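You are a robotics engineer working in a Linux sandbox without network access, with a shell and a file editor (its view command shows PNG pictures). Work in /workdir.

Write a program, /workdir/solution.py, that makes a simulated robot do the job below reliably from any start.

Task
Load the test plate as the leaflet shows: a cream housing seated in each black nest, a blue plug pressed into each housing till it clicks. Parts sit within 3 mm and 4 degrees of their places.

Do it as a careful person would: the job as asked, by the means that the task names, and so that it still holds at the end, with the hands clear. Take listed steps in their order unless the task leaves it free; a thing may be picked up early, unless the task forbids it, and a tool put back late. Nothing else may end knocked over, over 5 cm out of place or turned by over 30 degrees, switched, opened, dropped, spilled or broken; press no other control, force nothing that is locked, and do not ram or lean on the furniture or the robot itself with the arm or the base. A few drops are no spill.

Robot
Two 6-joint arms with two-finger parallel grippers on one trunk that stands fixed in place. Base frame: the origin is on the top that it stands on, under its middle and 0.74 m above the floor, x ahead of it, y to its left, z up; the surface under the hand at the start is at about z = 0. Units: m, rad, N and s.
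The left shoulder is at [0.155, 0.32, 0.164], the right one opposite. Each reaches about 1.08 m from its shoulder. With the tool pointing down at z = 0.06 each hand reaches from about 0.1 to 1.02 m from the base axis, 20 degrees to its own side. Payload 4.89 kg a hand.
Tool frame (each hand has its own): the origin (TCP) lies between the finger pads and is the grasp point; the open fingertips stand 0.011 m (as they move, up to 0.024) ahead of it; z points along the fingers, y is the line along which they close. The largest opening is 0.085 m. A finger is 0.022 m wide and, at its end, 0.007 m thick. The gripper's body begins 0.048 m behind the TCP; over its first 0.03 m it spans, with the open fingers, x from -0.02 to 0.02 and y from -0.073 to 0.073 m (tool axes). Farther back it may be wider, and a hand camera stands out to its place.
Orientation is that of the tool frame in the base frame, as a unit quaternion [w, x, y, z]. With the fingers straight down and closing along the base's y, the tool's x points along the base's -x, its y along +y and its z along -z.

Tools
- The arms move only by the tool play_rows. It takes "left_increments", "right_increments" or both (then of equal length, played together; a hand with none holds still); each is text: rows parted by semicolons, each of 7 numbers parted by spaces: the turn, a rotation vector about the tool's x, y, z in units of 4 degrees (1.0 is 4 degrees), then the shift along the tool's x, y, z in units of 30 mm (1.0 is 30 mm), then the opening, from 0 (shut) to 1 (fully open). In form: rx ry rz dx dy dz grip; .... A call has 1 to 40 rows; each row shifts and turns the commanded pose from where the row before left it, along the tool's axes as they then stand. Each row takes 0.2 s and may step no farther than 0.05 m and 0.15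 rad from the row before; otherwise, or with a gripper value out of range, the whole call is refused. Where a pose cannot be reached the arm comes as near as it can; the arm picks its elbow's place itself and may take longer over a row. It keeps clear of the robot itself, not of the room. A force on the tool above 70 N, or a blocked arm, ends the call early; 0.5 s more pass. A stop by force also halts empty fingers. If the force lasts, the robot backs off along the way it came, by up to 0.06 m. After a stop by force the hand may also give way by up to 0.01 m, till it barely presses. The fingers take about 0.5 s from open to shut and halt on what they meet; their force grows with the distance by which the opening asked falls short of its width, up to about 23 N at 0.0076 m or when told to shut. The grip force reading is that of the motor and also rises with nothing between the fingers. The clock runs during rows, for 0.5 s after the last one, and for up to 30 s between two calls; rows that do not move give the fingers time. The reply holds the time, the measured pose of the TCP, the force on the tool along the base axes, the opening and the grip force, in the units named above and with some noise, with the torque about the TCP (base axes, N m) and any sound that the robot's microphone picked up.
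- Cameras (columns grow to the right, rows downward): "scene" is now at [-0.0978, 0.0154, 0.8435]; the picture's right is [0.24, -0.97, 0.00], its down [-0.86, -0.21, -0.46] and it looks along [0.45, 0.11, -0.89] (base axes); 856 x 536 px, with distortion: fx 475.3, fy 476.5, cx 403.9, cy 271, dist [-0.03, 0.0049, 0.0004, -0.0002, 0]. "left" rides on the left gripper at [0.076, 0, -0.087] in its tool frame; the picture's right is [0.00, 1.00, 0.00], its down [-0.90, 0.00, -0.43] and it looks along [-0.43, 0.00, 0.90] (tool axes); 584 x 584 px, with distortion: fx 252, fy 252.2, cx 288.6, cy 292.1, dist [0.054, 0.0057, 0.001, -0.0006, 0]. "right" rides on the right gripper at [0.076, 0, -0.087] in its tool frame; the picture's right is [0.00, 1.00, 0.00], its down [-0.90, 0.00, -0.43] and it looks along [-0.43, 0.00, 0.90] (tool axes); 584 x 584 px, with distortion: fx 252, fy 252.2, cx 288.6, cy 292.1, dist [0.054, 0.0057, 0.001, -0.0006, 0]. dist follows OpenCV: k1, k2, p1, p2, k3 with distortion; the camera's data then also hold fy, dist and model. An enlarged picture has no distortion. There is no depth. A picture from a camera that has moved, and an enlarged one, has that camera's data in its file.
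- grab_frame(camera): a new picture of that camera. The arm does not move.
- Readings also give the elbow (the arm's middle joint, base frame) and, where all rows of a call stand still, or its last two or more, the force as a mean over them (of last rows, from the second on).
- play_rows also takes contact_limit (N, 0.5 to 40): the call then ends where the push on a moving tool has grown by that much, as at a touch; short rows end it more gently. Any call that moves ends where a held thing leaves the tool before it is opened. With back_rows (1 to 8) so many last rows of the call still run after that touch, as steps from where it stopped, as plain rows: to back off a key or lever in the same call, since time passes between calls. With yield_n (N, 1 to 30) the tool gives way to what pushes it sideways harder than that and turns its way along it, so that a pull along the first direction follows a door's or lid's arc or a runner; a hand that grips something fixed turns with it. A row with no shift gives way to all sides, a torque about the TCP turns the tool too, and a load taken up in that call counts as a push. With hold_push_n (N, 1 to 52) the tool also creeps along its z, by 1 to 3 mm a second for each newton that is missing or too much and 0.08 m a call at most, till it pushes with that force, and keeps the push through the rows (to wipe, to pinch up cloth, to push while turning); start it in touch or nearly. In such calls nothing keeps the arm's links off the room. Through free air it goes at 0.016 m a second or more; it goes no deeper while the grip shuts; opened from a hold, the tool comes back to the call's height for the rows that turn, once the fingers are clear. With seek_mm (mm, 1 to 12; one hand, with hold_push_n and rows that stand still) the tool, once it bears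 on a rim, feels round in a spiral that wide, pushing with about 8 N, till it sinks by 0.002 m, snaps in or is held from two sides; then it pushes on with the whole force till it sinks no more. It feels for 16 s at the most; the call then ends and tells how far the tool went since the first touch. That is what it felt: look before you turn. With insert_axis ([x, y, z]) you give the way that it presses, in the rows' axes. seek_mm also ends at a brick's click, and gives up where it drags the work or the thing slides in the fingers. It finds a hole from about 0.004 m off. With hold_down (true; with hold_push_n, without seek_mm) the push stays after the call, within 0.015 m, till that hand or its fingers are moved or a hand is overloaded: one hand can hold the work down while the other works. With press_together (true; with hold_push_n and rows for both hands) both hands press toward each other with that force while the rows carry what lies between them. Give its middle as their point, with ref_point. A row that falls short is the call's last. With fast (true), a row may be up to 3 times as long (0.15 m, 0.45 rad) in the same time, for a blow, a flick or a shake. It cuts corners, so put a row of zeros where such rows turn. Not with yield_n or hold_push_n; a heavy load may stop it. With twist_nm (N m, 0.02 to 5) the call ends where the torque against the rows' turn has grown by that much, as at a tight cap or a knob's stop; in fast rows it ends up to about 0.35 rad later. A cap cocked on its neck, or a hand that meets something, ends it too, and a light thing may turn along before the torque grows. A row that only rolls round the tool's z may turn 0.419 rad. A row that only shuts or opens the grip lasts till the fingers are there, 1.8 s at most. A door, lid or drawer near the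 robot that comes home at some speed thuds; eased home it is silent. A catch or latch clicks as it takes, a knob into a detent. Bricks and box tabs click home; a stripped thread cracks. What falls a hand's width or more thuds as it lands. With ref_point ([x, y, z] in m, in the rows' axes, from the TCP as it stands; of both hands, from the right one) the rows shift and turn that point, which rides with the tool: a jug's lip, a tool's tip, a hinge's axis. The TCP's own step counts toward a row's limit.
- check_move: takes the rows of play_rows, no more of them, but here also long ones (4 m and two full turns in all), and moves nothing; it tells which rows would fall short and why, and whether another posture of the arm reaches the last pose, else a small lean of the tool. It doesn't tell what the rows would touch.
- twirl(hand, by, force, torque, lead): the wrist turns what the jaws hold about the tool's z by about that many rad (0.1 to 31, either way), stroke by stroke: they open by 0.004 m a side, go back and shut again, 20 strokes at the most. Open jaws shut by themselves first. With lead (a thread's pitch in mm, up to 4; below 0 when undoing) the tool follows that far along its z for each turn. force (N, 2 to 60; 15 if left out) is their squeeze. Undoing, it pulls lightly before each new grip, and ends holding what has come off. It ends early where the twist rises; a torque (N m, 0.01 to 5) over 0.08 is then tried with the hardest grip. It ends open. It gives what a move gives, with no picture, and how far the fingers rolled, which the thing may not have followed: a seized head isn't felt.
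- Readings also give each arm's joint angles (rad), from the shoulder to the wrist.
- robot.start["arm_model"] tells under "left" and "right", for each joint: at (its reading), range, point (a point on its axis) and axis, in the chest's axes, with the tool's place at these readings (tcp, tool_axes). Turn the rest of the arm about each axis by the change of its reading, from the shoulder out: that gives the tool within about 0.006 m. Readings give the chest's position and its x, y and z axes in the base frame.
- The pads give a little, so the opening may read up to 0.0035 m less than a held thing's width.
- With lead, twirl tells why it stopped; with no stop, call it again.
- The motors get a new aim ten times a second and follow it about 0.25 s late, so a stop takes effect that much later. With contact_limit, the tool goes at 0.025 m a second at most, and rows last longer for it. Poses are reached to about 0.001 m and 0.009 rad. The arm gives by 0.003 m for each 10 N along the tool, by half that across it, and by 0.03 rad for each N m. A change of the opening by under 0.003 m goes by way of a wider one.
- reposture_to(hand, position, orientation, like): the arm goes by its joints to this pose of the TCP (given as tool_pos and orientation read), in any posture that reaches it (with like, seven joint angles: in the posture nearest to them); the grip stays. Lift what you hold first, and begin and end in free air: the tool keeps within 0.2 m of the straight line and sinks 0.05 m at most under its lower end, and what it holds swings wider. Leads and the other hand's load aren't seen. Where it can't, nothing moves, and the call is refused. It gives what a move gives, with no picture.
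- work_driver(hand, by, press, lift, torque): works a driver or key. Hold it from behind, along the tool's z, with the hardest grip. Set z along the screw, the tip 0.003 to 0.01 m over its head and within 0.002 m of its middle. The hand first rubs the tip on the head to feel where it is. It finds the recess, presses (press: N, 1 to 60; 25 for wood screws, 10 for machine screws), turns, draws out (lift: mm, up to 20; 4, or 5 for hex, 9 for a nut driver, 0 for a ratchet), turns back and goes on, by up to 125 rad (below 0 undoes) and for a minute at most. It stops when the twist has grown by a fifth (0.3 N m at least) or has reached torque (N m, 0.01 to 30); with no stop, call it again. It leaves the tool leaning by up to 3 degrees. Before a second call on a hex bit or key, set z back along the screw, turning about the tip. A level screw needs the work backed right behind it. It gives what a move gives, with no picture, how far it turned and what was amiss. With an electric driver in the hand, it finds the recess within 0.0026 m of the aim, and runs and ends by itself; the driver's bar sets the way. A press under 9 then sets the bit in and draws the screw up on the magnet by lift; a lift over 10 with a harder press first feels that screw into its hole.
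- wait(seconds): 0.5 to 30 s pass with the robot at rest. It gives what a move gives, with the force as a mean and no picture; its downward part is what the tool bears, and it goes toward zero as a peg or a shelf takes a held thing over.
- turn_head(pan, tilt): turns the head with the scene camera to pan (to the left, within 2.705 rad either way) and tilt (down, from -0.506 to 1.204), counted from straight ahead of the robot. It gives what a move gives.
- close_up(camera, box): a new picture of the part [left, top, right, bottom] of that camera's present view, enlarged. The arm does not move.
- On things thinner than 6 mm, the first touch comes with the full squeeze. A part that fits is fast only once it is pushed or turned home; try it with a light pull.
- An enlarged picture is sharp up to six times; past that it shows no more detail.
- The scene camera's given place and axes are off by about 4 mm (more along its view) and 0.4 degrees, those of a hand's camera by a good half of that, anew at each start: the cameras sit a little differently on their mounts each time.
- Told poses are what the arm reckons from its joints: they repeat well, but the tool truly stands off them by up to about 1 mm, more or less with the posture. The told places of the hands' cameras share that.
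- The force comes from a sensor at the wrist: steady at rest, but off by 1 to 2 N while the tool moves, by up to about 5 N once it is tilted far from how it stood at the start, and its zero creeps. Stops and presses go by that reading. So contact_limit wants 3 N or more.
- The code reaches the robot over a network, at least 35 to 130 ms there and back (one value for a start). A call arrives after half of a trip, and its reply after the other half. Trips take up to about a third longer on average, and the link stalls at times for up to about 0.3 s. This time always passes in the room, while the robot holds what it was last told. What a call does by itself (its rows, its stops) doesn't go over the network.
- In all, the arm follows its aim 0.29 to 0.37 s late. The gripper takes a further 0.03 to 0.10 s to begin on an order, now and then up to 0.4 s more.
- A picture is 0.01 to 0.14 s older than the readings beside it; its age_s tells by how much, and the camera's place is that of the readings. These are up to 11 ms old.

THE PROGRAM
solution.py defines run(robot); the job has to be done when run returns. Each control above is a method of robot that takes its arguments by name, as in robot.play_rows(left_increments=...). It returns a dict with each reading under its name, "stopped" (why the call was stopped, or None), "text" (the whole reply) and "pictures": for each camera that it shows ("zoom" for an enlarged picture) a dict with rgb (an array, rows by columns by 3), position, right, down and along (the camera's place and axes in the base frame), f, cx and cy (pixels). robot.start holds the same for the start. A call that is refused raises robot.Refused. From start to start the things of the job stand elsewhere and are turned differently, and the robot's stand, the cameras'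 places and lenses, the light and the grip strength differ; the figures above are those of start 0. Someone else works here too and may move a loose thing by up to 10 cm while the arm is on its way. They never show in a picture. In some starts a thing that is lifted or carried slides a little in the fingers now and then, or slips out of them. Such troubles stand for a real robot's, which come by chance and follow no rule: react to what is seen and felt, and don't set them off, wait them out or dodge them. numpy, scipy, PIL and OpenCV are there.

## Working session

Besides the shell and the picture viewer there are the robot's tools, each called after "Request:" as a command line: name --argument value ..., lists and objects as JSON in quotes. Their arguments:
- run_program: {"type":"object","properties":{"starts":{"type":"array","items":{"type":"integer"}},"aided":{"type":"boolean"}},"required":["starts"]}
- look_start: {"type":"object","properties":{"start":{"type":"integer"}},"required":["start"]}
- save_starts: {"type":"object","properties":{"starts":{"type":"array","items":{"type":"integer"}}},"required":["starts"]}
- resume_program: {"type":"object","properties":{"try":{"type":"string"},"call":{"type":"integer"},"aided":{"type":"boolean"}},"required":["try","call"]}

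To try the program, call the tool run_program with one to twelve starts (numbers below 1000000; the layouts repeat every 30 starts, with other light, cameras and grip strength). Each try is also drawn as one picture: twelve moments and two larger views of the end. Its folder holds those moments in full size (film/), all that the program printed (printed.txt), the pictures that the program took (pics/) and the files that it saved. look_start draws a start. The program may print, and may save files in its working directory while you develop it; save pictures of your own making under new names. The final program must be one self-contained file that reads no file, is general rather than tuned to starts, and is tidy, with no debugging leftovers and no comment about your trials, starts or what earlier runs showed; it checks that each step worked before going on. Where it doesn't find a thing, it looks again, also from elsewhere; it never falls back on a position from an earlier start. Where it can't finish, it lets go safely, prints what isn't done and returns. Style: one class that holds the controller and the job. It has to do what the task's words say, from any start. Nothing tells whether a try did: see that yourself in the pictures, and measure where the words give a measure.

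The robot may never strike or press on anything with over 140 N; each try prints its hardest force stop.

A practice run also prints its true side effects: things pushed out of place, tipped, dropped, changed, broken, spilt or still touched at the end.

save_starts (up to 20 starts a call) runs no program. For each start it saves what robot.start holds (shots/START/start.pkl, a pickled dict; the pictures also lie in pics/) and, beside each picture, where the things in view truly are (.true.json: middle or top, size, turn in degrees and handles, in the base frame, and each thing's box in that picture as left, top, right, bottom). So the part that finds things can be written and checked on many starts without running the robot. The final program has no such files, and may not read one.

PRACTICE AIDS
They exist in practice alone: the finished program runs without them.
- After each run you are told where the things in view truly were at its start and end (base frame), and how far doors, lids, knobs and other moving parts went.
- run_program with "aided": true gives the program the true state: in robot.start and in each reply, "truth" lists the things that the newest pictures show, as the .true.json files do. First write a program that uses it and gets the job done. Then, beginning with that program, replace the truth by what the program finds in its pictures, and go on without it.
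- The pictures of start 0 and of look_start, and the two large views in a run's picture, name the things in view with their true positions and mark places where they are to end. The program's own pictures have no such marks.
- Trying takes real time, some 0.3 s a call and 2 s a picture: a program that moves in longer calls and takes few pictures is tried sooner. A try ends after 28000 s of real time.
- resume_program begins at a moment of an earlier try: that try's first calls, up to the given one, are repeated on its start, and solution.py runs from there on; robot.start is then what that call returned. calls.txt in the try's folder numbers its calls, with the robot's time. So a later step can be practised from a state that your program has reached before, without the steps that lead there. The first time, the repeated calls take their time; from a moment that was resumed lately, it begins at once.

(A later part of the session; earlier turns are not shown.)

```bash
cd /workdir/dev && cat p1_pose.py p2_shape.py p3_arm.py
```

```text
"""Loads the test plate: a housing into each nest, then a plug into each housing."""
import itertools
from types import SimpleNamespace as Record

import cv2
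import numpy as np
from scipy import ndimage
from scipy.sparse import csr_matrix
from scipy.sparse.csgraph import dijkstra
from scipy.spatial import ConvexHull
from scipy.spatial.distance import cdist
from scipy.spatial.transform import Rotation

MM = 0.001
DEGREE = np.pi / 180
AHEAD, LEFT, UP = np.eye(3)


# ---------------------------------------------------------------- poses

def length(v):
    return np.linalg.norm(v, axis=-1)


def unit(v):
    return np.asarray(v, float) / np.maximum(length(v), 1e-12)[..., None]


def wrap(angle):
    return (angle + np.pi) % (2 * np.pi) - np.pi


def pose(rotation, position):
    T = np.tile(np.eye(4), np.shape(position)[:-1] + (1, 1))
    T[..., :3, :3], T[..., :3, 3] = rotation, position
    return T


def shift(x=0.0, y=0.0, z=0.0):
    return pose(np.eye(3), (x, y, z))


def turn(x=0.0, y=0.0, z=0.0):
    return pose(cv2.Rodrigues(np.array([x, y, z], float))[0], (0, 0, 0))


def inverse(T):
    return np.linalg.inv(T)


def place(T, points):
    return np.asarray(points, float) @ T[:3, :3].T + T[:3, 3]


def rotation_of(T):
    return Rotation.from_matrix(T[..., :3, :3]).as_rotvec()


def heading(T):
    return np.arctan2(T[1, 0], T[0, 0])


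def angle_between(a, b):
    return np.arccos(np.clip((a * b).sum(-1), -1, 1))


def apart(A, B):
    """Distance and angle between two poses."""
    return length((A - B)[..., :3, 3]), length(rotation_of(inverse(A) @ B))


def spun_like(T, other):
    """The pose with T's place and z axis that is turned least from the other pose."""
    about = np.cross(other[:3, 2], T[:3, 2])
    return pose((turn(*unit(about) * angle_between(other[:3, 2], T[:3, 2])) @ other)[:3, :3], T[:3, 3])


def straight(A, B, step):
    """Poses on the straight way from A (left out) to B."""
    distance, angle = apart(A, B)
    count = int(max(distance / step, angle / (3 * step))) + 1
    about = rotation_of(inverse(A) @ B)
    return [pose((A @ turn(*about * s))[:3, :3], A[:3, 3] + s * (B - A)[:3, 3])
            for s in np.arange(1, count + 1) / count]


# ---------------------------------------------------------------- shapes (drawn in mm)

def block(x, y, z):
    return list(itertools.product(x, y, z))


def rounded(x, y, radius, heights):
    """Upright prism on a rectangle with round corners."""
    corners = [(x[1] - radius, y[1] - radius), (x[0] + radius, y[1] - radius),
               (x[0] + radius, y[0] + radius), (x[1] - radius, y[0] + radius)]
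    return [(cx + radius * np.cos(a), cy + radius * np.sin(a), z)
            for k, (cx, cy) in enumerate(corners)
            for a in (k + np.arange(4) / 3) * np.pi / 2 for z in heights]


def turned(axis, centre, *sections):
    """Round body along an axis; each section is (place on the axis, radius)."""
    return [np.insert(np.add(centre, radius * np.array([np.cos(a), np.sin(a)])), axis, along)
            for along, radius in sections for a in np.arange(24) * np.pi / 12]


def shape(solids, soft=(), circles=(), spacing=2.5):
    """Model made of convex solids, with points along every edge that a picture may show.

    Edges of soft solids show in outline only. Circles are marks on a face:
    (axis, side that faces out, centre, place on the axis, radius).
    An edge row holds point, direction, both face normals and whether it is sharp.
    """
    rows, planes, corners = [], [], []
    for number, points in enumerate([*solids, *soft]):
        points = np.array(points, float)
        hull = ConvexHull(points)
        corners.append(points[hull.vertices] * MM)
        planes.append(np.unique(hull.equations.round(5), axis=0) * (1, 1, 1, MM))
        for face, neighbours in enumerate(hull.neighbors):
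            for opposite, other in enumerate(neighbours):
                first, second = hull.equations[[face, other], :3]
                if other < face or first @ second > 0.9995:
                    continue
                a, b = points[np.delete(hull.simplices[face], opposite)]
                count = max(1, round(length(b - a) / spacing))
                sharp = number < len(solids) and first @ second < 0.75
                rows += [[*(a + (b - a) * (k + 0.5) / count) * MM, *unit(b - a), *first, *second, sharp]
                         for k in range(count)]
    for axis, side, centre, along, radius in circles:
        normal = np.eye(3)[axis] * side
        for a in np.linspace(0, 2 * np.pi, max(10, int(9 * radius / spacing)), endpoint=False):
            spoke = np.insert([np.cos(a), np.sin(a)], axis, 0)
            point = np.insert(np.array(centre, float), axis, along) + radius * spoke
            rows.append([*point * MM, *np.cross(normal, spoke), *normal, *normal, True])
    points = np.vstack(corners)
    return Record(edges=np.array(rows), planes=planes, corners=corners, points=points,
                  middle=(points.min(0) + points.max(0)) / 2, size=np.ptp(points, axis=0),
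                  boxes=np.array([(part.min(0), part.max(0)) for part in corners]))


# Housing: origin under the middle of its foot, x toward the connector, the tube at -x.
HOUSING = shape(
    solids=[
        [(x, y, z) for x, z in ((45.2, 0), (9.8, 0), (0, 4), (-11, 14), (45.2, 14)) for y in (-23.5, 23.5)],
        block((-22, 45.5), (-22.6, 22.6), (33, 66.3)),
        block((-22, 11.7), (-23.8, 23.8), (62.7, 66.5)),
        block((47, 72.5), (-12.9, 12.9), (90.8, 92.3)),
        *(block((71.2, 73.5), (side * y, side * (y + 2.3)), z)
          for side in (1, -1) for y, z in ((15.7, (11, 68.5)), (11.9, (67, 92.6)))),
        block((-57.5, -22), (-22.8, 22.8), (65, 66.8)),
        turned(0, (0, 70.3), (-73.5, 19.2), (-68.7, 19.2)),
        turned(2, (-4.9, 0), (66, 14.5), (80.6, 14.5)),
    ],
    soft=[
        block((47, 72.5), (-17, 17), (11, 67.3)),
        block((47, 72), (-12.8, 12.8), (60, 92)),
        rounded((-70.5, 46), (-25.3, 25.3), 7, (19.8, 32.8)) + rounded((-70.5, 46), (-23.5, 23.5), 5, (14.3,)),
        rounded((-22, 46), (-26, 26), 4, (32, 45.3)),
        turned(0, (0, 70.3), (-68.7, 18), (-32.4, 17.5), (-17.5, 11)),
        rounded((11.3, 45.2), (-15, 15), 4, (66, 83)) + rounded((12.8, 45.2), (-13, 13), 3, (85.5,)),
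        turned(1, (45.3, 97.1), (7.5, 7.3), (11.2, 7.3)) + block((38, 52.6), (7.5, 11.2), (85,)),
    ],
    circles=[(2, 1, (-4.9, 0), 80.6, 11.5), (0, -1, (0, 70.3), -73.5, 15.2),
             (2, 1, (69, -9.7), 94.5, 1.6), (2, 1, (69, 9.7), 94.5, 1.6)])

# Plug: origin under the middle of its spigot.
PLUG = shape(
    solids=[],
    soft=[turned(2, (0, 0), (7.5, 14.35), (8.8, 14.35), (10, 13.8)),
          turned(2, (0, 0), (0, 9.6), (2, 10.9), (7.5, 10.9)),
          turned(2, (0, 0), (10, 8.8), (25, 8.8), (26, 7.9))],
    circles=[(2, 1, (0, 0), 26, 7.9), (2, 1, (0, 0), 10, 13.8)], spacing=1.5)

# Plate: origin on the bench under the middle nest's screws, x toward the uprights.
NEST_Y = (110, 0, -110)
PLATE = shape(
    solids=[rounded((-126.5, 0), (-174, 174), 46, (0, 12)) + block((72,), (-174, 174), (0, 12))]
    + [np.add(solid, (0, y, 0)) for y in NEST_Y for solid in (
        rounded((-68.5, 54.5), (-33.6, 33.6), 3, (12, 30)),
        block((32.5, 54.5), (11, 33.6), (30, 43.3)),
        block((32.5, 54.5), (-33.6, -11), (30, 43.3)),
        block((54.8, 62), (-33.6, 33.6), (12, 133.3)))],
    circles=[mark for y in NEST_Y for mark in (
        (2, 1, (0, y - 12), 30.3, 3.1), (2, 1, (0, y + 12), 30.3, 3.1), (0, -1, (y, 101.5), 54.5, 17.3))],
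    spacing=4)
NEST_TOPS = shape([block((-68.5, 54.5), (y - 33.6, y + 33.6), (28, 30)) for y in NEST_Y], spacing=50)

# The pads of the open fingers, in the tool frame.
PADS = shape([[(x, side * y, z)
               for x, inner, tip in ((11.2, 44, 9.3), (7.7, 43.8, 12.5), (-7.3, 42.8, 12.5), (-10.8, 42.6, 9.3))
               for y in (inner, 49.2) for z in (tip, -25)] for side in (1, -1)], spacing=1.5)

# Leaflet: origin under the middle of its lower edge, from which it leans back along x.
BOARD = shape([[(x + thick, y, z) for x, z in ((0, 0), (150, 264)) for y in (-210, 210) for thick in (0, 2)]],
              spacing=10)
BOARD_FOOT = shape([block((0, 100), (-210, 210), (0, 1))], spacing=50)


# ---------------------------------------------------------------- arms

SIDE = {"left": -1, "right": 1}
OTHER = {"left": "right", "right": "left"}
JOINT_LOW = np.array([-2.9, -1.6, 0.25, -1.1, 0.4, -3.02])
JOINT_HIGH = np.array([2.9, 1.9, 2.83, 4.7, 2.74, 3.02])
UPPER_ARM, FOREARM, OFFSET, WRIST, HAND = 0.425, 0.392, 0.134, 0.1, 0.242
# Limbs: base, shoulder, upper arm, elbow, forearm and the three parts of the wrist.
LIMB_RADII = np.array([0.06, 0.06, 0.05, 0.055, 0.04, 0.04, 0.04, 0.04])
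LIMB_HULLS = np.array([0.075, 0.061, 0.081, 0.07, 0.06, 0.056, 0.056, 0.056])
LIMB_BALLS = np.array([(limb, s) for limb, count in enumerate((0, 4, 10, 3, 9, 4, 4, 3))
                       for s in np.linspace(0, 1, count)])
WIDEST = 0.085
DOWN = turn(y=np.pi)
CAMERA = shift(0.076, 0, -0.087) @ turn(y=-25.5 * DEGREE) @ turn(z=np.pi / 2)


def shoulder_of(hand):
    return np.array([0.06, -0.42 * SIDE[hand], 0.164])


def forward(hand, joints):
    """Tool poses and the ends of the limbs for a table of joint angles."""
    side, shoulder = SIDE[hand], shoulder_of(hand)
    q = np.atleast_2d(joints).T[..., None]
    out = AHEAD * np.cos(q[0]) + LEFT * np.sin(side * q[0])
    aside = side * np.cross(UP, out)
    upper, fore, raised = (out * np.sin(a) + UP * np.cos(a) for a in (q[1], q[1] + q[2], q[1] + q[2] - q[3]))
    link = side * np.cross(aside, raised)
    elbow = shoulder + UPPER_ARM * upper
    cuff = elbow + FOREARM * fore + 0.007 * aside
    knee = cuff + (OFFSET - 0.007) * aside
    wrist = knee + WRIST * link
    z = aside * np.cos(q[4]) - raised * np.sin(q[4])
    x = -link * np.cos(q[5]) - np.cross(z, link) * np.sin(side * q[5])
    limbs = np.stack(np.broadcast_arrays(
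        shoulder - 0.164 * UP, shoulder + 0.02 * UP,
        shoulder + 0.038 * aside, shoulder + 0.15 * aside,
        shoulder + 0.138 * aside - 0.009 * upper, shoulder + 0.138 * aside + 0.4 * upper,
        elbow + 0.027 * aside, elbow + 0.147 * aside,
        elbow + 0.007 * aside, cuff,
        cuff - 0.02 * aside, cuff + 0.12 * aside,
        knee - 0.01 * link, knee + 0.11 * link,
        wrist - 0.02 * z, wrist + 0.06 * z), 1)
    return pose(np.stack([x, np.cross(z, x), z], -1), wrist + HAND * z), limbs.reshape(-1, 8, 2, 3)


def solve(hand, tools):
    """Joint angles (elbow up) for a table of tool poses; NaN where a pose is too far or too near."""
    side = SIDE[hand]
    x, _, z, tcp = np.reshape(tools, (-1, 4, 4))[:, :3].transpose(2, 0, 1)
    wrist = tcp - HAND * z - shoulder_of(hand)
    with np.errstate(invalid="ignore", divide="ignore"):
        swing = side * np.arctan2(wrist[:, 1], wrist[:, 0]) - np.arcsin(OFFSET / length(wrist[:, :2]))
        out = AHEAD * np.cos(swing)[:, None] + LEFT * np.sin(side * swing)[:, None]
        aside = side * np.cross(UP, out)
        link = side * unit(np.cross(z, aside))
        knee = wrist - WRIST * link
        reach, height = (knee * out).sum(1), knee[:, 2]
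        bend = np.arccos((reach ** 2 + height ** 2 - UPPER_ARM ** 2 - FOREARM ** 2) / (2 * UPPER_ARM * FOREARM))
    lift = np.arctan2(reach, height) - np.arctan2(FOREARM * np.sin(bend), UPPER_ARM + FOREARM * np.cos(bend))
    pitch = np.arctan2(-link[:, 2], (link * out).sum(1))
    roll = side * np.arctan2(-(x * np.cross(z, link)).sum(1), -(x * link).sum(1))
    return np.stack([wrap(swing), lift, bend, wrap(lift + bend - pitch - 1.8) + 1.8,
                     angle_between(aside, z), roll], 1)


def hanging(hand, swing, reach, height, roll=0.0):
    """Joint angles with the tool straight down, so far out from the shoulder and so high."""
    side = SIDE[hand]
    tool = (shift(*shoulder_of(hand)[:2]) @ turn(z=side * swing)
            @ shift(reach, side * OFFSET, height) @ turn(z=roll) @ DOWN)
    return solve(hand, tool)[0]


def fingertip(opening):
    """How far the fingertips stand ahead of the TCP; they swing forward as they close."""
    return np.sqrt(0.0575 ** 2 - (opening / 2 - 0.0057) ** 2) - 0.033


def gripper_balls(opening):
    """Balls (x, y, z, radius) that fill the gripper and its camera, in the tool frame."""
    half, tip = opening / MM / 2, fingertip(opening) / MM
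    knuckle, crank = np.array([half + 24, tip - 48]), np.array([54 + 0.28 * half, -76 + 0.2 * half])
    finger = [(x, half + 3.6, tip - 3.6, 3.8) for x in (-7.5, 0, 7.5)]
    finger += [(x, half + 5.8, tip - back, 6) for x in (-5.5, 5.5) for back in (11, 20, 29)]
    finger += [(x, half + 14, tip - 38, 8) for x in (-6, 6)]
    finger += [(x, *knuckle + s * (crank - knuckle), 8.5) for x in (-6, 6) for s in np.linspace(0, 1, 4)]
    finger += [(x, half * s + 8, (tip - 37) * s - 60 * (1 - s), 7.5) for x in (-12, 12) for s in (0.5, 0.85)]
    body = [(0, y, -68, 21) for y in (-26, 0, 26)] + [(0, 0, z, 40) for z in (-108, -135, -165)]
    body += [(81, 0, -98, 22), (58, 0, -115, 18)] + [(-44, y, z, 19) for y in (-8, 8) for z in (-94, -110)]
    return np.vstack([finger, np.multiply(finger, (1, -1, 1, 1)), body]) * MM


def rod(a, b, radius):
    """Obstacle: a round bar from a to b."""
    way = unit(np.subtract(b, a))
    across = unit(np.cross(way, (0.36, 0.48, 0.8)))
    return Record(pose=pose(np.c_[way, across, np.cross(way, across)], a), radius=radius,
                  boxes=np.array([[(0, 0, 0), (length(np.subtract(b, a)), 0, 0)]]))


def solid(boxes, where=np.eye(4), margin=0.0):
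    """Obstacle: boxes (low corner, high corner) in a frame."""
    return Record(pose=where, radius=margin, boxes=np.array(boxes, float))


TRUNK = [rod((0, 0, 0), (0, 0, 0.09), 0.052), rod((-0.035, 0, 0.17), (-0.11, 0, 0.86), 0.04),
         rod((-0.11, 0, 0.8), (-0.11, 0, 0.9), 0.09), solid([[(-0.09, -0.032, 0.1), (0.068, 0.032, 0.18)]])]
ROOMY = 0.03


def room_gaps(centres, radii, obstacles):
    """Gap between each ball and the nearest obstacle, up to ROOMY."""
    flat, sizes = centres.reshape(-1, 3), np.broadcast_to(radii, centres.shape[:-1]).ravel()
    gaps = np.full(len(flat), ROOMY)
    for obstacle in obstacles:
        local = (flat - obstacle.pose[:3, 3]) @ obstacle.pose[:3, :3]
        low, high = obstacle.boxes[:, 0], obstacle.boxes[:, 1]
        outside = np.maximum(low.min(0) - local, local - high.max(0))
        near = np.flatnonzero((outside < (sizes + obstacle.radius + ROOMY)[:, None]).all(1))
        outside = np.maximum(low - local[near, None], local[near, None] - high)
        distance = length(np.maximum(outside, 0)) + np.minimum(outside.max(2), 0)
        gaps[near] = np.minimum(gaps[near], distance.min(1) - sizes[near] - obstacle.radius)
    return gaps.reshape(centres.shape[:-1])


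def limb_gaps(centres, radii, limbs, which):
    """Least gap between the balls and some limbs of the same arm, for each posture."""
    start, way = limbs[:, which, 0], limbs[:, which, 1] - limbs[:, which, 0]
    offset = centres[:, :, None] - start[:, None]
    along = np.clip(np.einsum("nbkc,nkc->nbk", offset, way) / (way * way).sum(-1)[:, None], 0, 1)
    distance = length(offset - along[..., None] * way[:, None])
    return (distance - LIMB_RADII[which] - radii[:, None]).min((1, 2))


def clearance(hand, joints, balls, obstacles):
    """Least gap to the room and to the arm itself for each posture; -1 where it can't be taken.

    The balls ride with the tool; each posture may have a table of its own.
    """
    joints = np.atleast_2d(joints)
    balls = np.broadcast_to(balls, (len(joints), *balls.shape[-2:]))
    gaps = np.full(len(joints), -1.0)
    valid = np.flatnonzero(((joints > JOINT_LOW) & (joints < JOINT_HIGH)).all(1))
    limb, share = LIMB_BALLS[:, 0].astype(int), LIMB_BALLS[:, 1:]
    for first in range(0, len(valid), 200):
        rows = valid[first:first + 200]
        tools, limbs = forward(hand, joints[rows])
        held = balls[rows, :, :3] @ tools[:, :3, :3].transpose(0, 2, 1) + tools[:, None, :3, 3]
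        radii = balls[rows[0], :, 3]
        arm = limbs[:, limb, 0] * (1 - share) + limbs[:, limb, 1] * share
        gaps[rows] = np.min([
            room_gaps(held, radii, obstacles).min(1),
            2 * room_gaps(arm, LIMB_HULLS[limb], obstacles).min(1),
            limb_gaps(held, radii, limbs, [0, 1, 2, 4]) - 0.025,
            limb_gaps(arm[:, limb > 4], LIMB_RADII[limb[limb > 4]], limbs, [0, 1, 2]) - 0.036,
            length(limbs[:, 7, 0, :2] - shoulder_of(hand)[:2]) - OFFSET - 0.01], 0)
    return gaps


def free_swings(hand, swing, obstacles):
    """How far the arm's first joint can turn each way before the low end of the upper arm meets something."""
    ends = []
    for limit in (JOINT_LOW[0], JOINT_HIGH[0]):
        swings = np.linspace(swing, limit, 300)
        gaps = room_gaps(forward(hand, np.c_[swings, np.zeros((300, 5))])[1][:, 2, 0], LIMB_HULLS[2], obstacles)
        blocked = np.flatnonzero(gaps < min(gaps[0] - 0.2 * MM, 4 * MM))
        ends.append(swings[max(blocked[0] - 1, 0)] if len(blocked) else limit)
    return ends


def arm_rods(hand, joints):
    """An arm as obstacles for the other one."""
    (tool,), (limbs,) = forward(hand, joints)
    return [rod(*ends, radius + 0.02) for ends, radius in zip(limbs, LIMB_RADII)] + [
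        rod(*place(tool, [(0, 0, -0.03), (0, 0, -0.13)]), 0.11)]


def sweep(start, end, step):
    """Joint angles on the straight way from start (left out) to end."""
    return np.linspace(start, end, int(np.abs(end - start).max() / step) + 2)[1:]


def cheapest_way(nodes, costs, needs, gaps_of):
    """The numbers of the postures on the cheapest free way from the first to the last, or None.

    A leg is tested only when the cheapest way uses it; needs is the gap wanted at each posture.
    """
    free = set()
    for _ in range(80):
        total, before = dijkstra(csr_matrix(costs), directed=False, indices=len(nodes) - 1, return_predecessors=True)
        if np.isinf(total[0]):
            break
        way = [0]
        while way[-1] != len(nodes) - 1:
            way.append(before[way[-1]])
        for a, b in set(zip(way, way[1:])) - free:
            postures = sweep(nodes[a], nodes[b], 0.025)
            if (gaps_of(postures) < np.linspace(needs[a], needs[b], len(postures) + 1)[1:]).any():
                costs[a, b] = costs[b, a] = 0
            else:
                free.add((a, b))
        if free.issuperset(zip(way, way[1:])):
            return way
    return None


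def route(hand, start, goal, gaps_of, height_cost, random):
    """A free way between two postures as a table of postures, or None; way points are drawn round the direct way."""
    tools = forward(hand, [start, goal])[0]
    exits = [T for tool in tools for z in (0.015, 0.03, 0.05, 0.08, 0.11, 0.15, 0.2)
             for T in (shift(z=z) @ tool, tool @ shift(z=-z))]
    for count, scatter, wanted in ((0, 0, 0.015), (500, 0.06, 0.015), (1200, 0.08, 0.007), (1800, 0.16, 0.005)):
        share = random.uniform(-0.1, 1.1, (count, 1)) + random.normal(0, 0.2, (count, 6)) * (0, 0, 0, 0, 0, 1)
        drawn = start + np.clip(share, 0, 1) * (goal - start)
        drawn[:, 5] += random.normal(0, 3 * scatter, count)
        drawn = forward(hand, drawn)[0]
        drawn[:, :2, 3] += random.normal(0, scatter, (count, 2))
        drawn[:, 2, 3] = tools[:, 2, 3].min() + random.random(count) ** 2 * (np.ptp(tools[:, 2, 3]) + 0.25)
        nodes = solve(hand, [*exits, *drawn] if count else [])
        nodes = np.vstack([start, nodes[gaps_of(nodes) >= wanted], goal])
        needs = np.full(len(nodes), wanted)
        needs[[0, -1]] = np.minimum(gaps_of(nodes[[0, -1]]) - 2 * MM, wanted)
        spots = forward(hand, nodes)[0][:, :3, 3]
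        spans = cdist(spots, spots) + 0.1 * cdist(nodes, nodes)
        costs = (spans + 0.02) * (1 + height_cost * (spots[:, None, 2] + spots[:, 2]) / 2)
        near = spans <= np.sort(spans, axis=1)[:, :16].max(1, keepdims=True)
        way = cheapest_way(nodes, costs * (near | near.T), needs, gaps_of)
        if way:
            return nodes[way][cheapest_way(nodes[way], costs[np.ix_(way, way)], needs[way], gaps_of) or slice(None)]
    return None
```

```bash
cd /workdir/dev && cat p4_see.py p5_fit.py
```

```text
# ---------------------------------------------------------------- pictures

MAT = np.array([-0.2, -0.1, 4.9])


def hues(rgb):
    """Red and blue against green, and brightness, each as a logarithm."""
    tones = np.log(cv2.GaussianBlur(rgb.astype(np.float32), (0, 0), 0.7) + 8)
    return np.dstack([tones[..., 0] - tones[..., 1], tones[..., 2] - tones[..., 1], tones[..., 1]])


def mat_colour(rgb):
    """The green mat's hue and brightness in a picture; None if it shows too little mat."""
    pixels = hues(rgb).reshape(-1, 3)
    mat = ((pixels > (-0.35, -0.25, 4.3)) & (pixels < (-0.09, 0.04, 5.45))).all(1)
    return np.median(pixels[mat], axis=0) if mat.mean() > 0.04 else None


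def ramp(values, zero, one):
    return np.clip((values - zero) / (one - zero), 0, 1).astype(np.float32)


def make_view(picture, mat):
    """A picture with its camera and its colour maps; clear is 1 where nothing is in the way."""
    rgb = picture["rgb"]
    red, blue, light = np.moveaxis(hues(rgb) - np.float32([*(mat[:2] - MAT[:2]), 0]), 2, 0)
    lit, grey = ramp(light, 3.2, 3.8), ramp(np.hypot(red, blue), 0.16, 0.09)
    yellow = -blue / np.interp(light, (4.2, 5.2, 5.42, 5.52), (0.27, 0.2, 0.15, 0.08))
    cream = ramp(yellow, 0.3, 0.7) * ramp(blue, -0.52, -0.4) * ramp(np.abs(red - 0.04), 0.17, 0.1) * lit
    colours = {"cream": np.where(rgb.min(2) > 240, np.float32(0.6), cream),
               "blue": ramp(blue, 0.18, 0.36) * ramp(red, -0.05, -0.18),
               "mat": ramp(red, -0.07, -0.14) * ramp(blue, 0.12, 0.03) * lit,
               "black": ramp(light - mat[2], 0.15, -0.15) * grey,
               "white": ramp(light - mat[2], -0.1, 0.2) * grey}
    clear = np.zeros(light.shape, np.float32)
    clear[3:-3, 3:-3] = 1
    axes = Rotation.from_matrix(np.c_[picture["right"], picture["down"], picture["along"]]).as_matrix()
    return Record(eye=np.array(picture["position"]), axes=axes, dist=picture.get("dist"),
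                  focal=np.array([picture["f"], picture.get("fy", picture["f"])]),
                  centre=np.array([picture["cx"], picture["cy"]]), colours=colours, clear=clear,
                  tones=np.log(cv2.GaussianBlur(rgb.astype(np.float32), (0, 0), 0.8) + 30))


def project(view, points):
    """Pixels of points (base frame) and their depths."""
    local = (points - view.eye) @ view.axes
    depth = np.maximum(local[..., 2:], 1e-3)
    flat = np.clip(local[..., :2] / depth, -3, 3)
    if view.dist is not None:
        k1, k2, p1, p2, _ = view.dist
        x, y = flat[..., :1], flat[..., 1:]
        r2 = np.minimum(x * x + y * y, 4)
        flat = flat * (1 + k1 * r2 + k2 * r2 * r2) + np.concatenate(
            [2 * p1 * x * y + p2 * (r2 + 2 * x * x), p1 * (r2 + 2 * y * y) + 2 * p2 * x * y], -1)
    return flat * view.focal + view.centre, depth[..., 0]


def sample(image, pixels):
    """Picture values at a table of pixels; zero outside the picture."""
    return cv2.remap(image, np.clip(pixels, -9, 9999).astype(np.float32), None, cv2.INTER_LINEAR)


def fill(image, pixels, value):
    cv2.fillConvexPoly(image, cv2.convexHull(np.int32(pixels * 8)), value, cv2.LINE_8, 3)


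def masked(view, solids):
    """The view without what some convex solids (tables of points) cover."""
    view = Record(**{**vars(view), "clear": view.clear.copy()})
    for points in solids:
        pixels, depth = project(view, points)
        if (depth > 0.01).sum() > 2:
            fill(view.clear, pixels[depth > 0.01], 0)
    return view


def solids_of(model, T):
    return [place(T, points) for points in model.corners]


def robot_solids(hand, tool, opening):
    """The arm and its gripper as convex solids that hide things in a picture."""
    ball = unit([p for p in block(*[(-1, 0, 1)] * 3) if any(p)])
    half, tip = opening / MM / 2, fingertip(opening) / MM
    pad = block((-11.5, 11.5), (half - 0.3, half + 8), (tip - 1, tip - 38)) + block((-8, 8), (half, half + 8), (tip + 1.5,))
    link = block((-20, 20), (half, half + 33), (tip - 43, tip - 54))
    parts = [pad + block((-8, 8), (half + 15,), (tip - 12, tip - 38)),
             link + block((-14, 14), (half + 3, half + 16), (tip - 32,)),
             link + block((-22, 22), (4, 76), (-62, -90))]
    parts = [np.multiply(part, (1, side, 1)) for part in parts for side in (1, -1)]
    parts.append(block((-21, 21), (-40, 40), (-55, -80)) + turned(2, (0, 0), (-72, 39), (-95, 40)))
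    limbs = forward(hand, solve(hand, tool))[1][0]
    return [place(tool, np.multiply(part, MM)) for part in parts] + [
        (np.linspace(a, b, 4)[:, None] + 1.25 * radius * ball).reshape(-1, 3)
        for (a, b), radius in zip(limbs, LIMB_RADII)]


# ---------------------------------------------------------------- finding things

def best_of(pairs):
    """The pair (thing, score) with the highest score."""
    return max(pairs, key=lambda pair: pair[1])


def level_grid(low, high, cell, height):
    """Points of a level grid: rows along y, columns along x."""
    x, y = np.meshgrid(np.arange(low[0], high[0], cell), np.arange(low[1], high[1], cell))
    return np.dstack([x, y, np.full(x.shape, height)])


def colour_on(grid, view, colour):
    """The colour that a view shows at grid points (0 where hidden), and where it shows them."""
    pixels, depth = project(view, grid)
    clear = sample(view.clear, pixels) * (depth > 0.02)
    return sample(view.colours[colour], pixels) * clear, clear


def search(model, starts, views, colour, reach):
    """Slides the model's outline from each start pose over the views, level and up to reach.

    Gives for each start the best pose and its match (1 if perfect).
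    """
    middles = np.array([place(T, model.middle) for T in starts])
    centre, size = middles.mean(0), length(model.size)
    cell, rim = min(size / 60, 5 * MM), 11
    half = int(0.7 * size / cell) + rim // 2
    span = cell * (half + np.ceil(np.divide(reach, cell)) * np.ones(2))
    grid = level_grid(centre[:2] - span, centre[:2] + span + cell / 2, cell, centre[2])
    scores, seen = np.zeros((len(starts), *(np.array(grid.shape[:2]) - 2 * half)), np.float32), 0.0
    for view in views:
        shown, clear = colour_on(grid, view, colour)
        if clear.mean() < 0.1:
            continue
        seen += 1
        for score, T in zip(scores, starts):
            inside = np.zeros((2 * half + 1,) * 2, np.float32)
            for points in solids_of(model, T):
                cast = view.eye + (points - view.eye) * (view.eye[2] - centre[2]) / (view.eye[2] - points[:, 2:])
                fill(inside, (cast - centre)[:, :2] / cell + half, 1)
            ring = cv2.dilate(inside, np.ones((rim, rim))) - inside
            template = inside / max(inside.sum(), 1) - ring / max(ring.sum(), 1)
            score += cv2.matchTemplate(shown - clear / 2, template, cv2.TM_CCORR)
    found = []
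    for score, T in zip(scores, starts):
        row, column = np.unravel_index(score.argmax(), score.shape)
        found.append((shift(*grid[row + half, column + half] - centre) @ T, score.max() / max(seen, 1)))
    return found


def hidden(model, points, eye):
    """Which points lie behind the model, as seen from the eye (all in the model's frame)."""
    result = np.zeros(len(points), bool)
    for planes in model.planes:
        near = points @ planes[:, :3].T + planes[:, 3] + 0.25 * MM
        far = eye @ planes[:, :3].T + planes[:, 3] + 0.25 * MM
        with np.errstate(divide="ignore", invalid="ignore"):
            crossing = near / (near - far)
        enter = np.where(near > far, crossing, 0).max(1, initial=0)
        leave = np.where(near < far, crossing, 1).min(1, initial=1)
        result |= enter < leave
    return result


def visible_edges(model, T, view, outline_only):
    """Edge points that the view shows, each with the way across its edge (base frame)."""
    points, along, first, second, sharp = np.split(model.edges, (3, 6, 9, 12), axis=1)
    eye = place(inverse(T), view.eye)
    facing = [(normal * (eye - points)).sum(1) > 0 for normal in (first, second)]
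    keep = np.flatnonzero((facing[0] != facing[1]) | (facing[0] & (sharp[:, 0] > outline_only)))
    across = np.cross(along[keep], unit(eye - points[keep]))
    pixels, _ = project(view, place(T, points[keep]))
    usable = (sample(view.clear, pixels[None])[0] > 0.99) & (length(across) > 0.25)
    points, normals, across = points[keep[usable]], (first + second)[keep[usable]], unit(across[usable])
    across *= np.where((across * normals).sum(1) < 0, -1, 1)[:, None]
    seen = ~hidden(model, points, eye)
    if outline_only:
        seen[seen] = ~hidden(model, (points + 1.5 * MM * across)[seen], eye)
    return place(T, points[seen]), across[seen] @ T[:3, :3].T


def find_edges(model, T, view, reach, colour):
    """Searches across each visible edge of the model for the edge in the picture.

    With a colour, only the outline counts, where that colour ends. Gives the points, the ways
    across, how far off the picture's edges lie, how clear they are (0 to 1) and the pixel size.
    """
    points, across = visible_edges(model, T, view, colour is not None)
    if len(points) < 6:
        return points[:0], across[:0], *np.zeros((3, 0))
    pixel = project(view, points)[1] / view.focal[0]
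    step = max(0.7 * np.median(pixel), reach / 16)
    count = int(reach / step) + 4
    offsets = np.arange(-count, count + 1) * step
    pixels, _ = project(view, points[:, None] + offsets[:, None] * across[:, None])
    if colour:
        slope = ndimage.gaussian_filter1d(sample(view.colours[colour], pixels), 1.2, axis=1, order=1)
        strength = np.maximum(-slope, 0) / 0.12
    else:
        strength = length(ndimage.gaussian_filter1d(sample(view.tones, pixels), 1.0, axis=1, order=1)) / 0.035
    before, here, after = strength[:, :-2], strength[:, 1:-1], strength[:, 2:]
    clarity = here ** 2 / (1 + here ** 2) * ((here > before) & (here >= after))
    best = np.argmax(clarity * np.exp(-(offsets[1:-1] / max(reach, 2 * step)) ** 2), axis=1)
    before, here, after, clarity = (a[np.arange(len(best)), best] for a in (before, here, after, clarity))
    between = 0.5 * (before - after) / np.minimum(before - 2 * here + after, -1e-6)
    return points, across, offsets[1:-1][best] + step * np.clip(between, -1, 1), clarity, pixel


def fit(model, start, views, spread, reaches, colour=None, frame=np.eye(4)):
    """Moves the model from its start pose onto the edges in the views, once for each reach (mm).

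    spread is the doubt about the start (three turns, three shifts, on the frame's axes). With a
    colour, the long reaches go by its outline. Gives the pose and the share of edges that agree.
    """
    T, agreement, axes = start, 0.0, frame[:3, :3]
    for reach in np.multiply(reaches, MM):
        points, across, offsets, clarity, pixel = map(np.concatenate, zip(
            *(find_edges(model, T, view, reach, colour if reach > 4 * MM else None) for view in views)))
        if len(points) < 12:
            return T, 0.0
        middle = place(T, model.middle)
        effect = np.hstack([np.cross(points - middle, across) @ axes, across @ axes])
        moved = np.r_[rotation_of(T @ inverse(start)) @ axes, (middle - place(start, model.middle)) @ axes]
        stiffness = (max(reach, 2 * MM, 2 * np.median(pixel)) / np.asarray(spread)) ** 2
        change = np.zeros(6)
        for share in (1, 0.5, 0.33, 0.25, 0.25):
            error = (offsets - effect @ change) / np.maximum(reach * share, pixel / 2)
            weight = clarity / (1 + error ** 2) ** 2
            change = np.linalg.solve(effect.T * weight @ effect + np.diag(stiffness),
                                     effect.T * weight @ offsets - stiffness * moved)
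        T = shift(*middle + axes @ change[3:]) @ turn(*axes @ change[:3]) @ shift(*-middle) @ T
        error = (offsets - effect @ change) / np.maximum(max(reach / 2, 0.6 * MM), 0.7 * pixel)
        agreement = np.mean(np.minimum(2 * clarity, 1) * np.exp(-error ** 2))
    return T, agreement


WIDE = (12, 8, 5, 4, 3, 2, 2, 1.5, 1.2)
FINE = (4, 3, 2, 2, 1.5, 1.2, 1.2)


def mount_error(view, tool):
    """How far off a hand's camera sees its own open fingers (tool axes), and how clearly they show."""
    T, agreement = best_of(fit(PADS, tool @ shift(*start), [view], (0.001,) * 3 + (0.004,) * 3, (4, 3, 2, 1.5, 1, 0.7))
                           for start in np.multiply(block(*[(-2, 2)] * 3), MM))
    return Record(offset=(inverse(tool) @ T)[:3, 3], agreement=agreement)


def shown_share(model, T, view):
    """How much of the model lies in the clear part of the view."""
    pixels, depth = project(view, place(T, model.points))
    return np.mean(sample(view.clear, pixels[None])[0] * (depth > 0.02))


def best_views(model, T, views, count):
    """The views that show the model largest and most completely."""
    worth = [shown_share(model, T, view) ** 3 * np.sqrt(view.focal[0]) / length(view.eye - T[:3, 3]) for view in views]
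    return [views[k] for k in np.argsort(worth)[::-1][:count]]


def resting(model, T):
    """The pose T, moved so that the model stands on the bench with its middle over the origin."""
    return shift(*-place(T, model.middle)[:2], -place(T, model.points)[:, 2].min()) @ T


LOOSE = (0.15, 0.15, 0.2, 0.02, 0.02, 0.008)


def worth_of(kind, T, agreement, views):
    """How well a part at T explains the views (0 to 1): by its edges and by its colour."""
    return agreement * search(kind.model, [T], views, kind.colour, 2 * MM)[0][1]


def refit(kind, start, views):
    """The pose of a part that lies about at start, and its worth."""
    T, agreement = fit(kind.model, start, best_views(kind.model, start, views, 2), LOOSE, WIDE, kind.colour)
    return T, worth_of(kind, T, agreement, views)


def polish(model, T, view, spread, frame):
    """Tries the fit from poses that look much like T, tipped about the frame's y, while one agrees better."""
    best = fit(model, T, [view], spread, FINE, None, frame)
    for _ in range(3):
        T, agreement = best
        middle, axis = place(T, model.middle), frame[:3, 1]
        ray = unit(middle - view.eye)
        starts = [shift(*middle + along * MM * ray + aside * MM * np.cross(ray, axis))
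                  @ turn(*tip * axis) @ shift(*-middle) @ T
                  for along, aside, tip in block((-5, 0, 5), (0,), (-0.1, 0, 0.1)) + block((0,), (-4, 4), (0,))]
        best = best_of([best, *(fit(model, start, [view], spread, FINE, None, frame) for start in starts)])
        if best[1] < agreement + 0.02:
            break
    return best


def identify(kind, spot, levels, views, reach):
    """The pose in which a part lies near a spot, whichever way up and on one of the levels, and its worth."""
    def liking(pair):
        return pair[1] * (1 if pair[0][2, 2] > 0.9 else 0.85)

    starts = [shift(*spot[:2], level) @ turn(z=yaw) @ rest for level in levels for rest, yaws in kind.rests
              for yaw in np.arange(yaws) * 2 * np.pi / yaws]
    views = best_views(kind.model, starts[0], views, 3)
    found = sorted(search(kind.model, starts, views, kind.colour, reach), key=liking, reverse=True)
    tried, results = [], [(starts[0], 0.0)]
    for start, match in found:
        if match < max(0.13, 0.6 * found[0][1]) or len(tried) == 8 * len(levels):
            break
        if all(apart(start, other)[1] > 0.6 or abs(start - other)[2, 3] > 0.01 for other in tried):
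            tried.append(start)
            results.append(refit(kind, start, views))
    return max(results, key=liking)


CELL = 4 * MM
BENCH = level_grid((-0.24, -0.5), (0.84, 1.12), CELL, 0.0)


def likely_spots(kind, views, allowed):
    """Allowed places where the views agree on a patch of the kind's colour, the likeliest first."""
    shown, clear = np.sum([colour_on(BENCH + UP * kind.core, view, kind.colour) for view in views], 0)
    share = shown / (clear + 0.3)
    width = kind.model.size.min() / CELL
    score = ndimage.gaussian_filter(share, 0.25 * width) - ndimage.gaussian_filter(share, 2 * width)
    peaks = (score == ndimage.maximum_filter(score, int(1.5 * width))) & (score > 0.15) & allowed
    return BENCH[peaks][np.argsort(-score[peaks])]


LEVEL = (1e-4, 1e-4, 0.05, 0.01, 0.01, 1e-5)


def find_plate(views):
    """The plate's pose and how well it fits, by its three black nests."""
    starts = [shift(0.35, 0.3) @ turn(z=yaw) for yaw in np.arange(-40, 41, 4) * DEGREE]
    start, match = best_of(search(NEST_TOPS, starts, views, "black", (0.3, 0.6)))
    T, agreement = fit(PLATE, start, best_views(PLATE, start, views, 2), LEVEL, (10, 8, 6, 4, 3, 3, 2))
    return T, agreement * (match > 0.15)


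def find_leaflet(views, plate):
    """The pose of the leaflet behind the plate and how well it fits."""
    starts = [shift(*plate[:2, 3] + (0.17, 0)) @ turn(z=yaw) for yaw in np.arange(-24, 25, 3) * DEGREE]
    start, _ = best_of(search(BOARD_FOOT, starts, views, "white", (0.11, 0.25)))
    views = best_views(BOARD, start, views, 4)
    return best_of(fit(BOARD, start @ shift(y=aside), views, (0.002, 0.002, 0.1, 0.02, 0.03, 0.001),
                       (30, 20, 12, 8, 5, 4), "white") for aside in np.arange(-3, 4) * 0.03)
```

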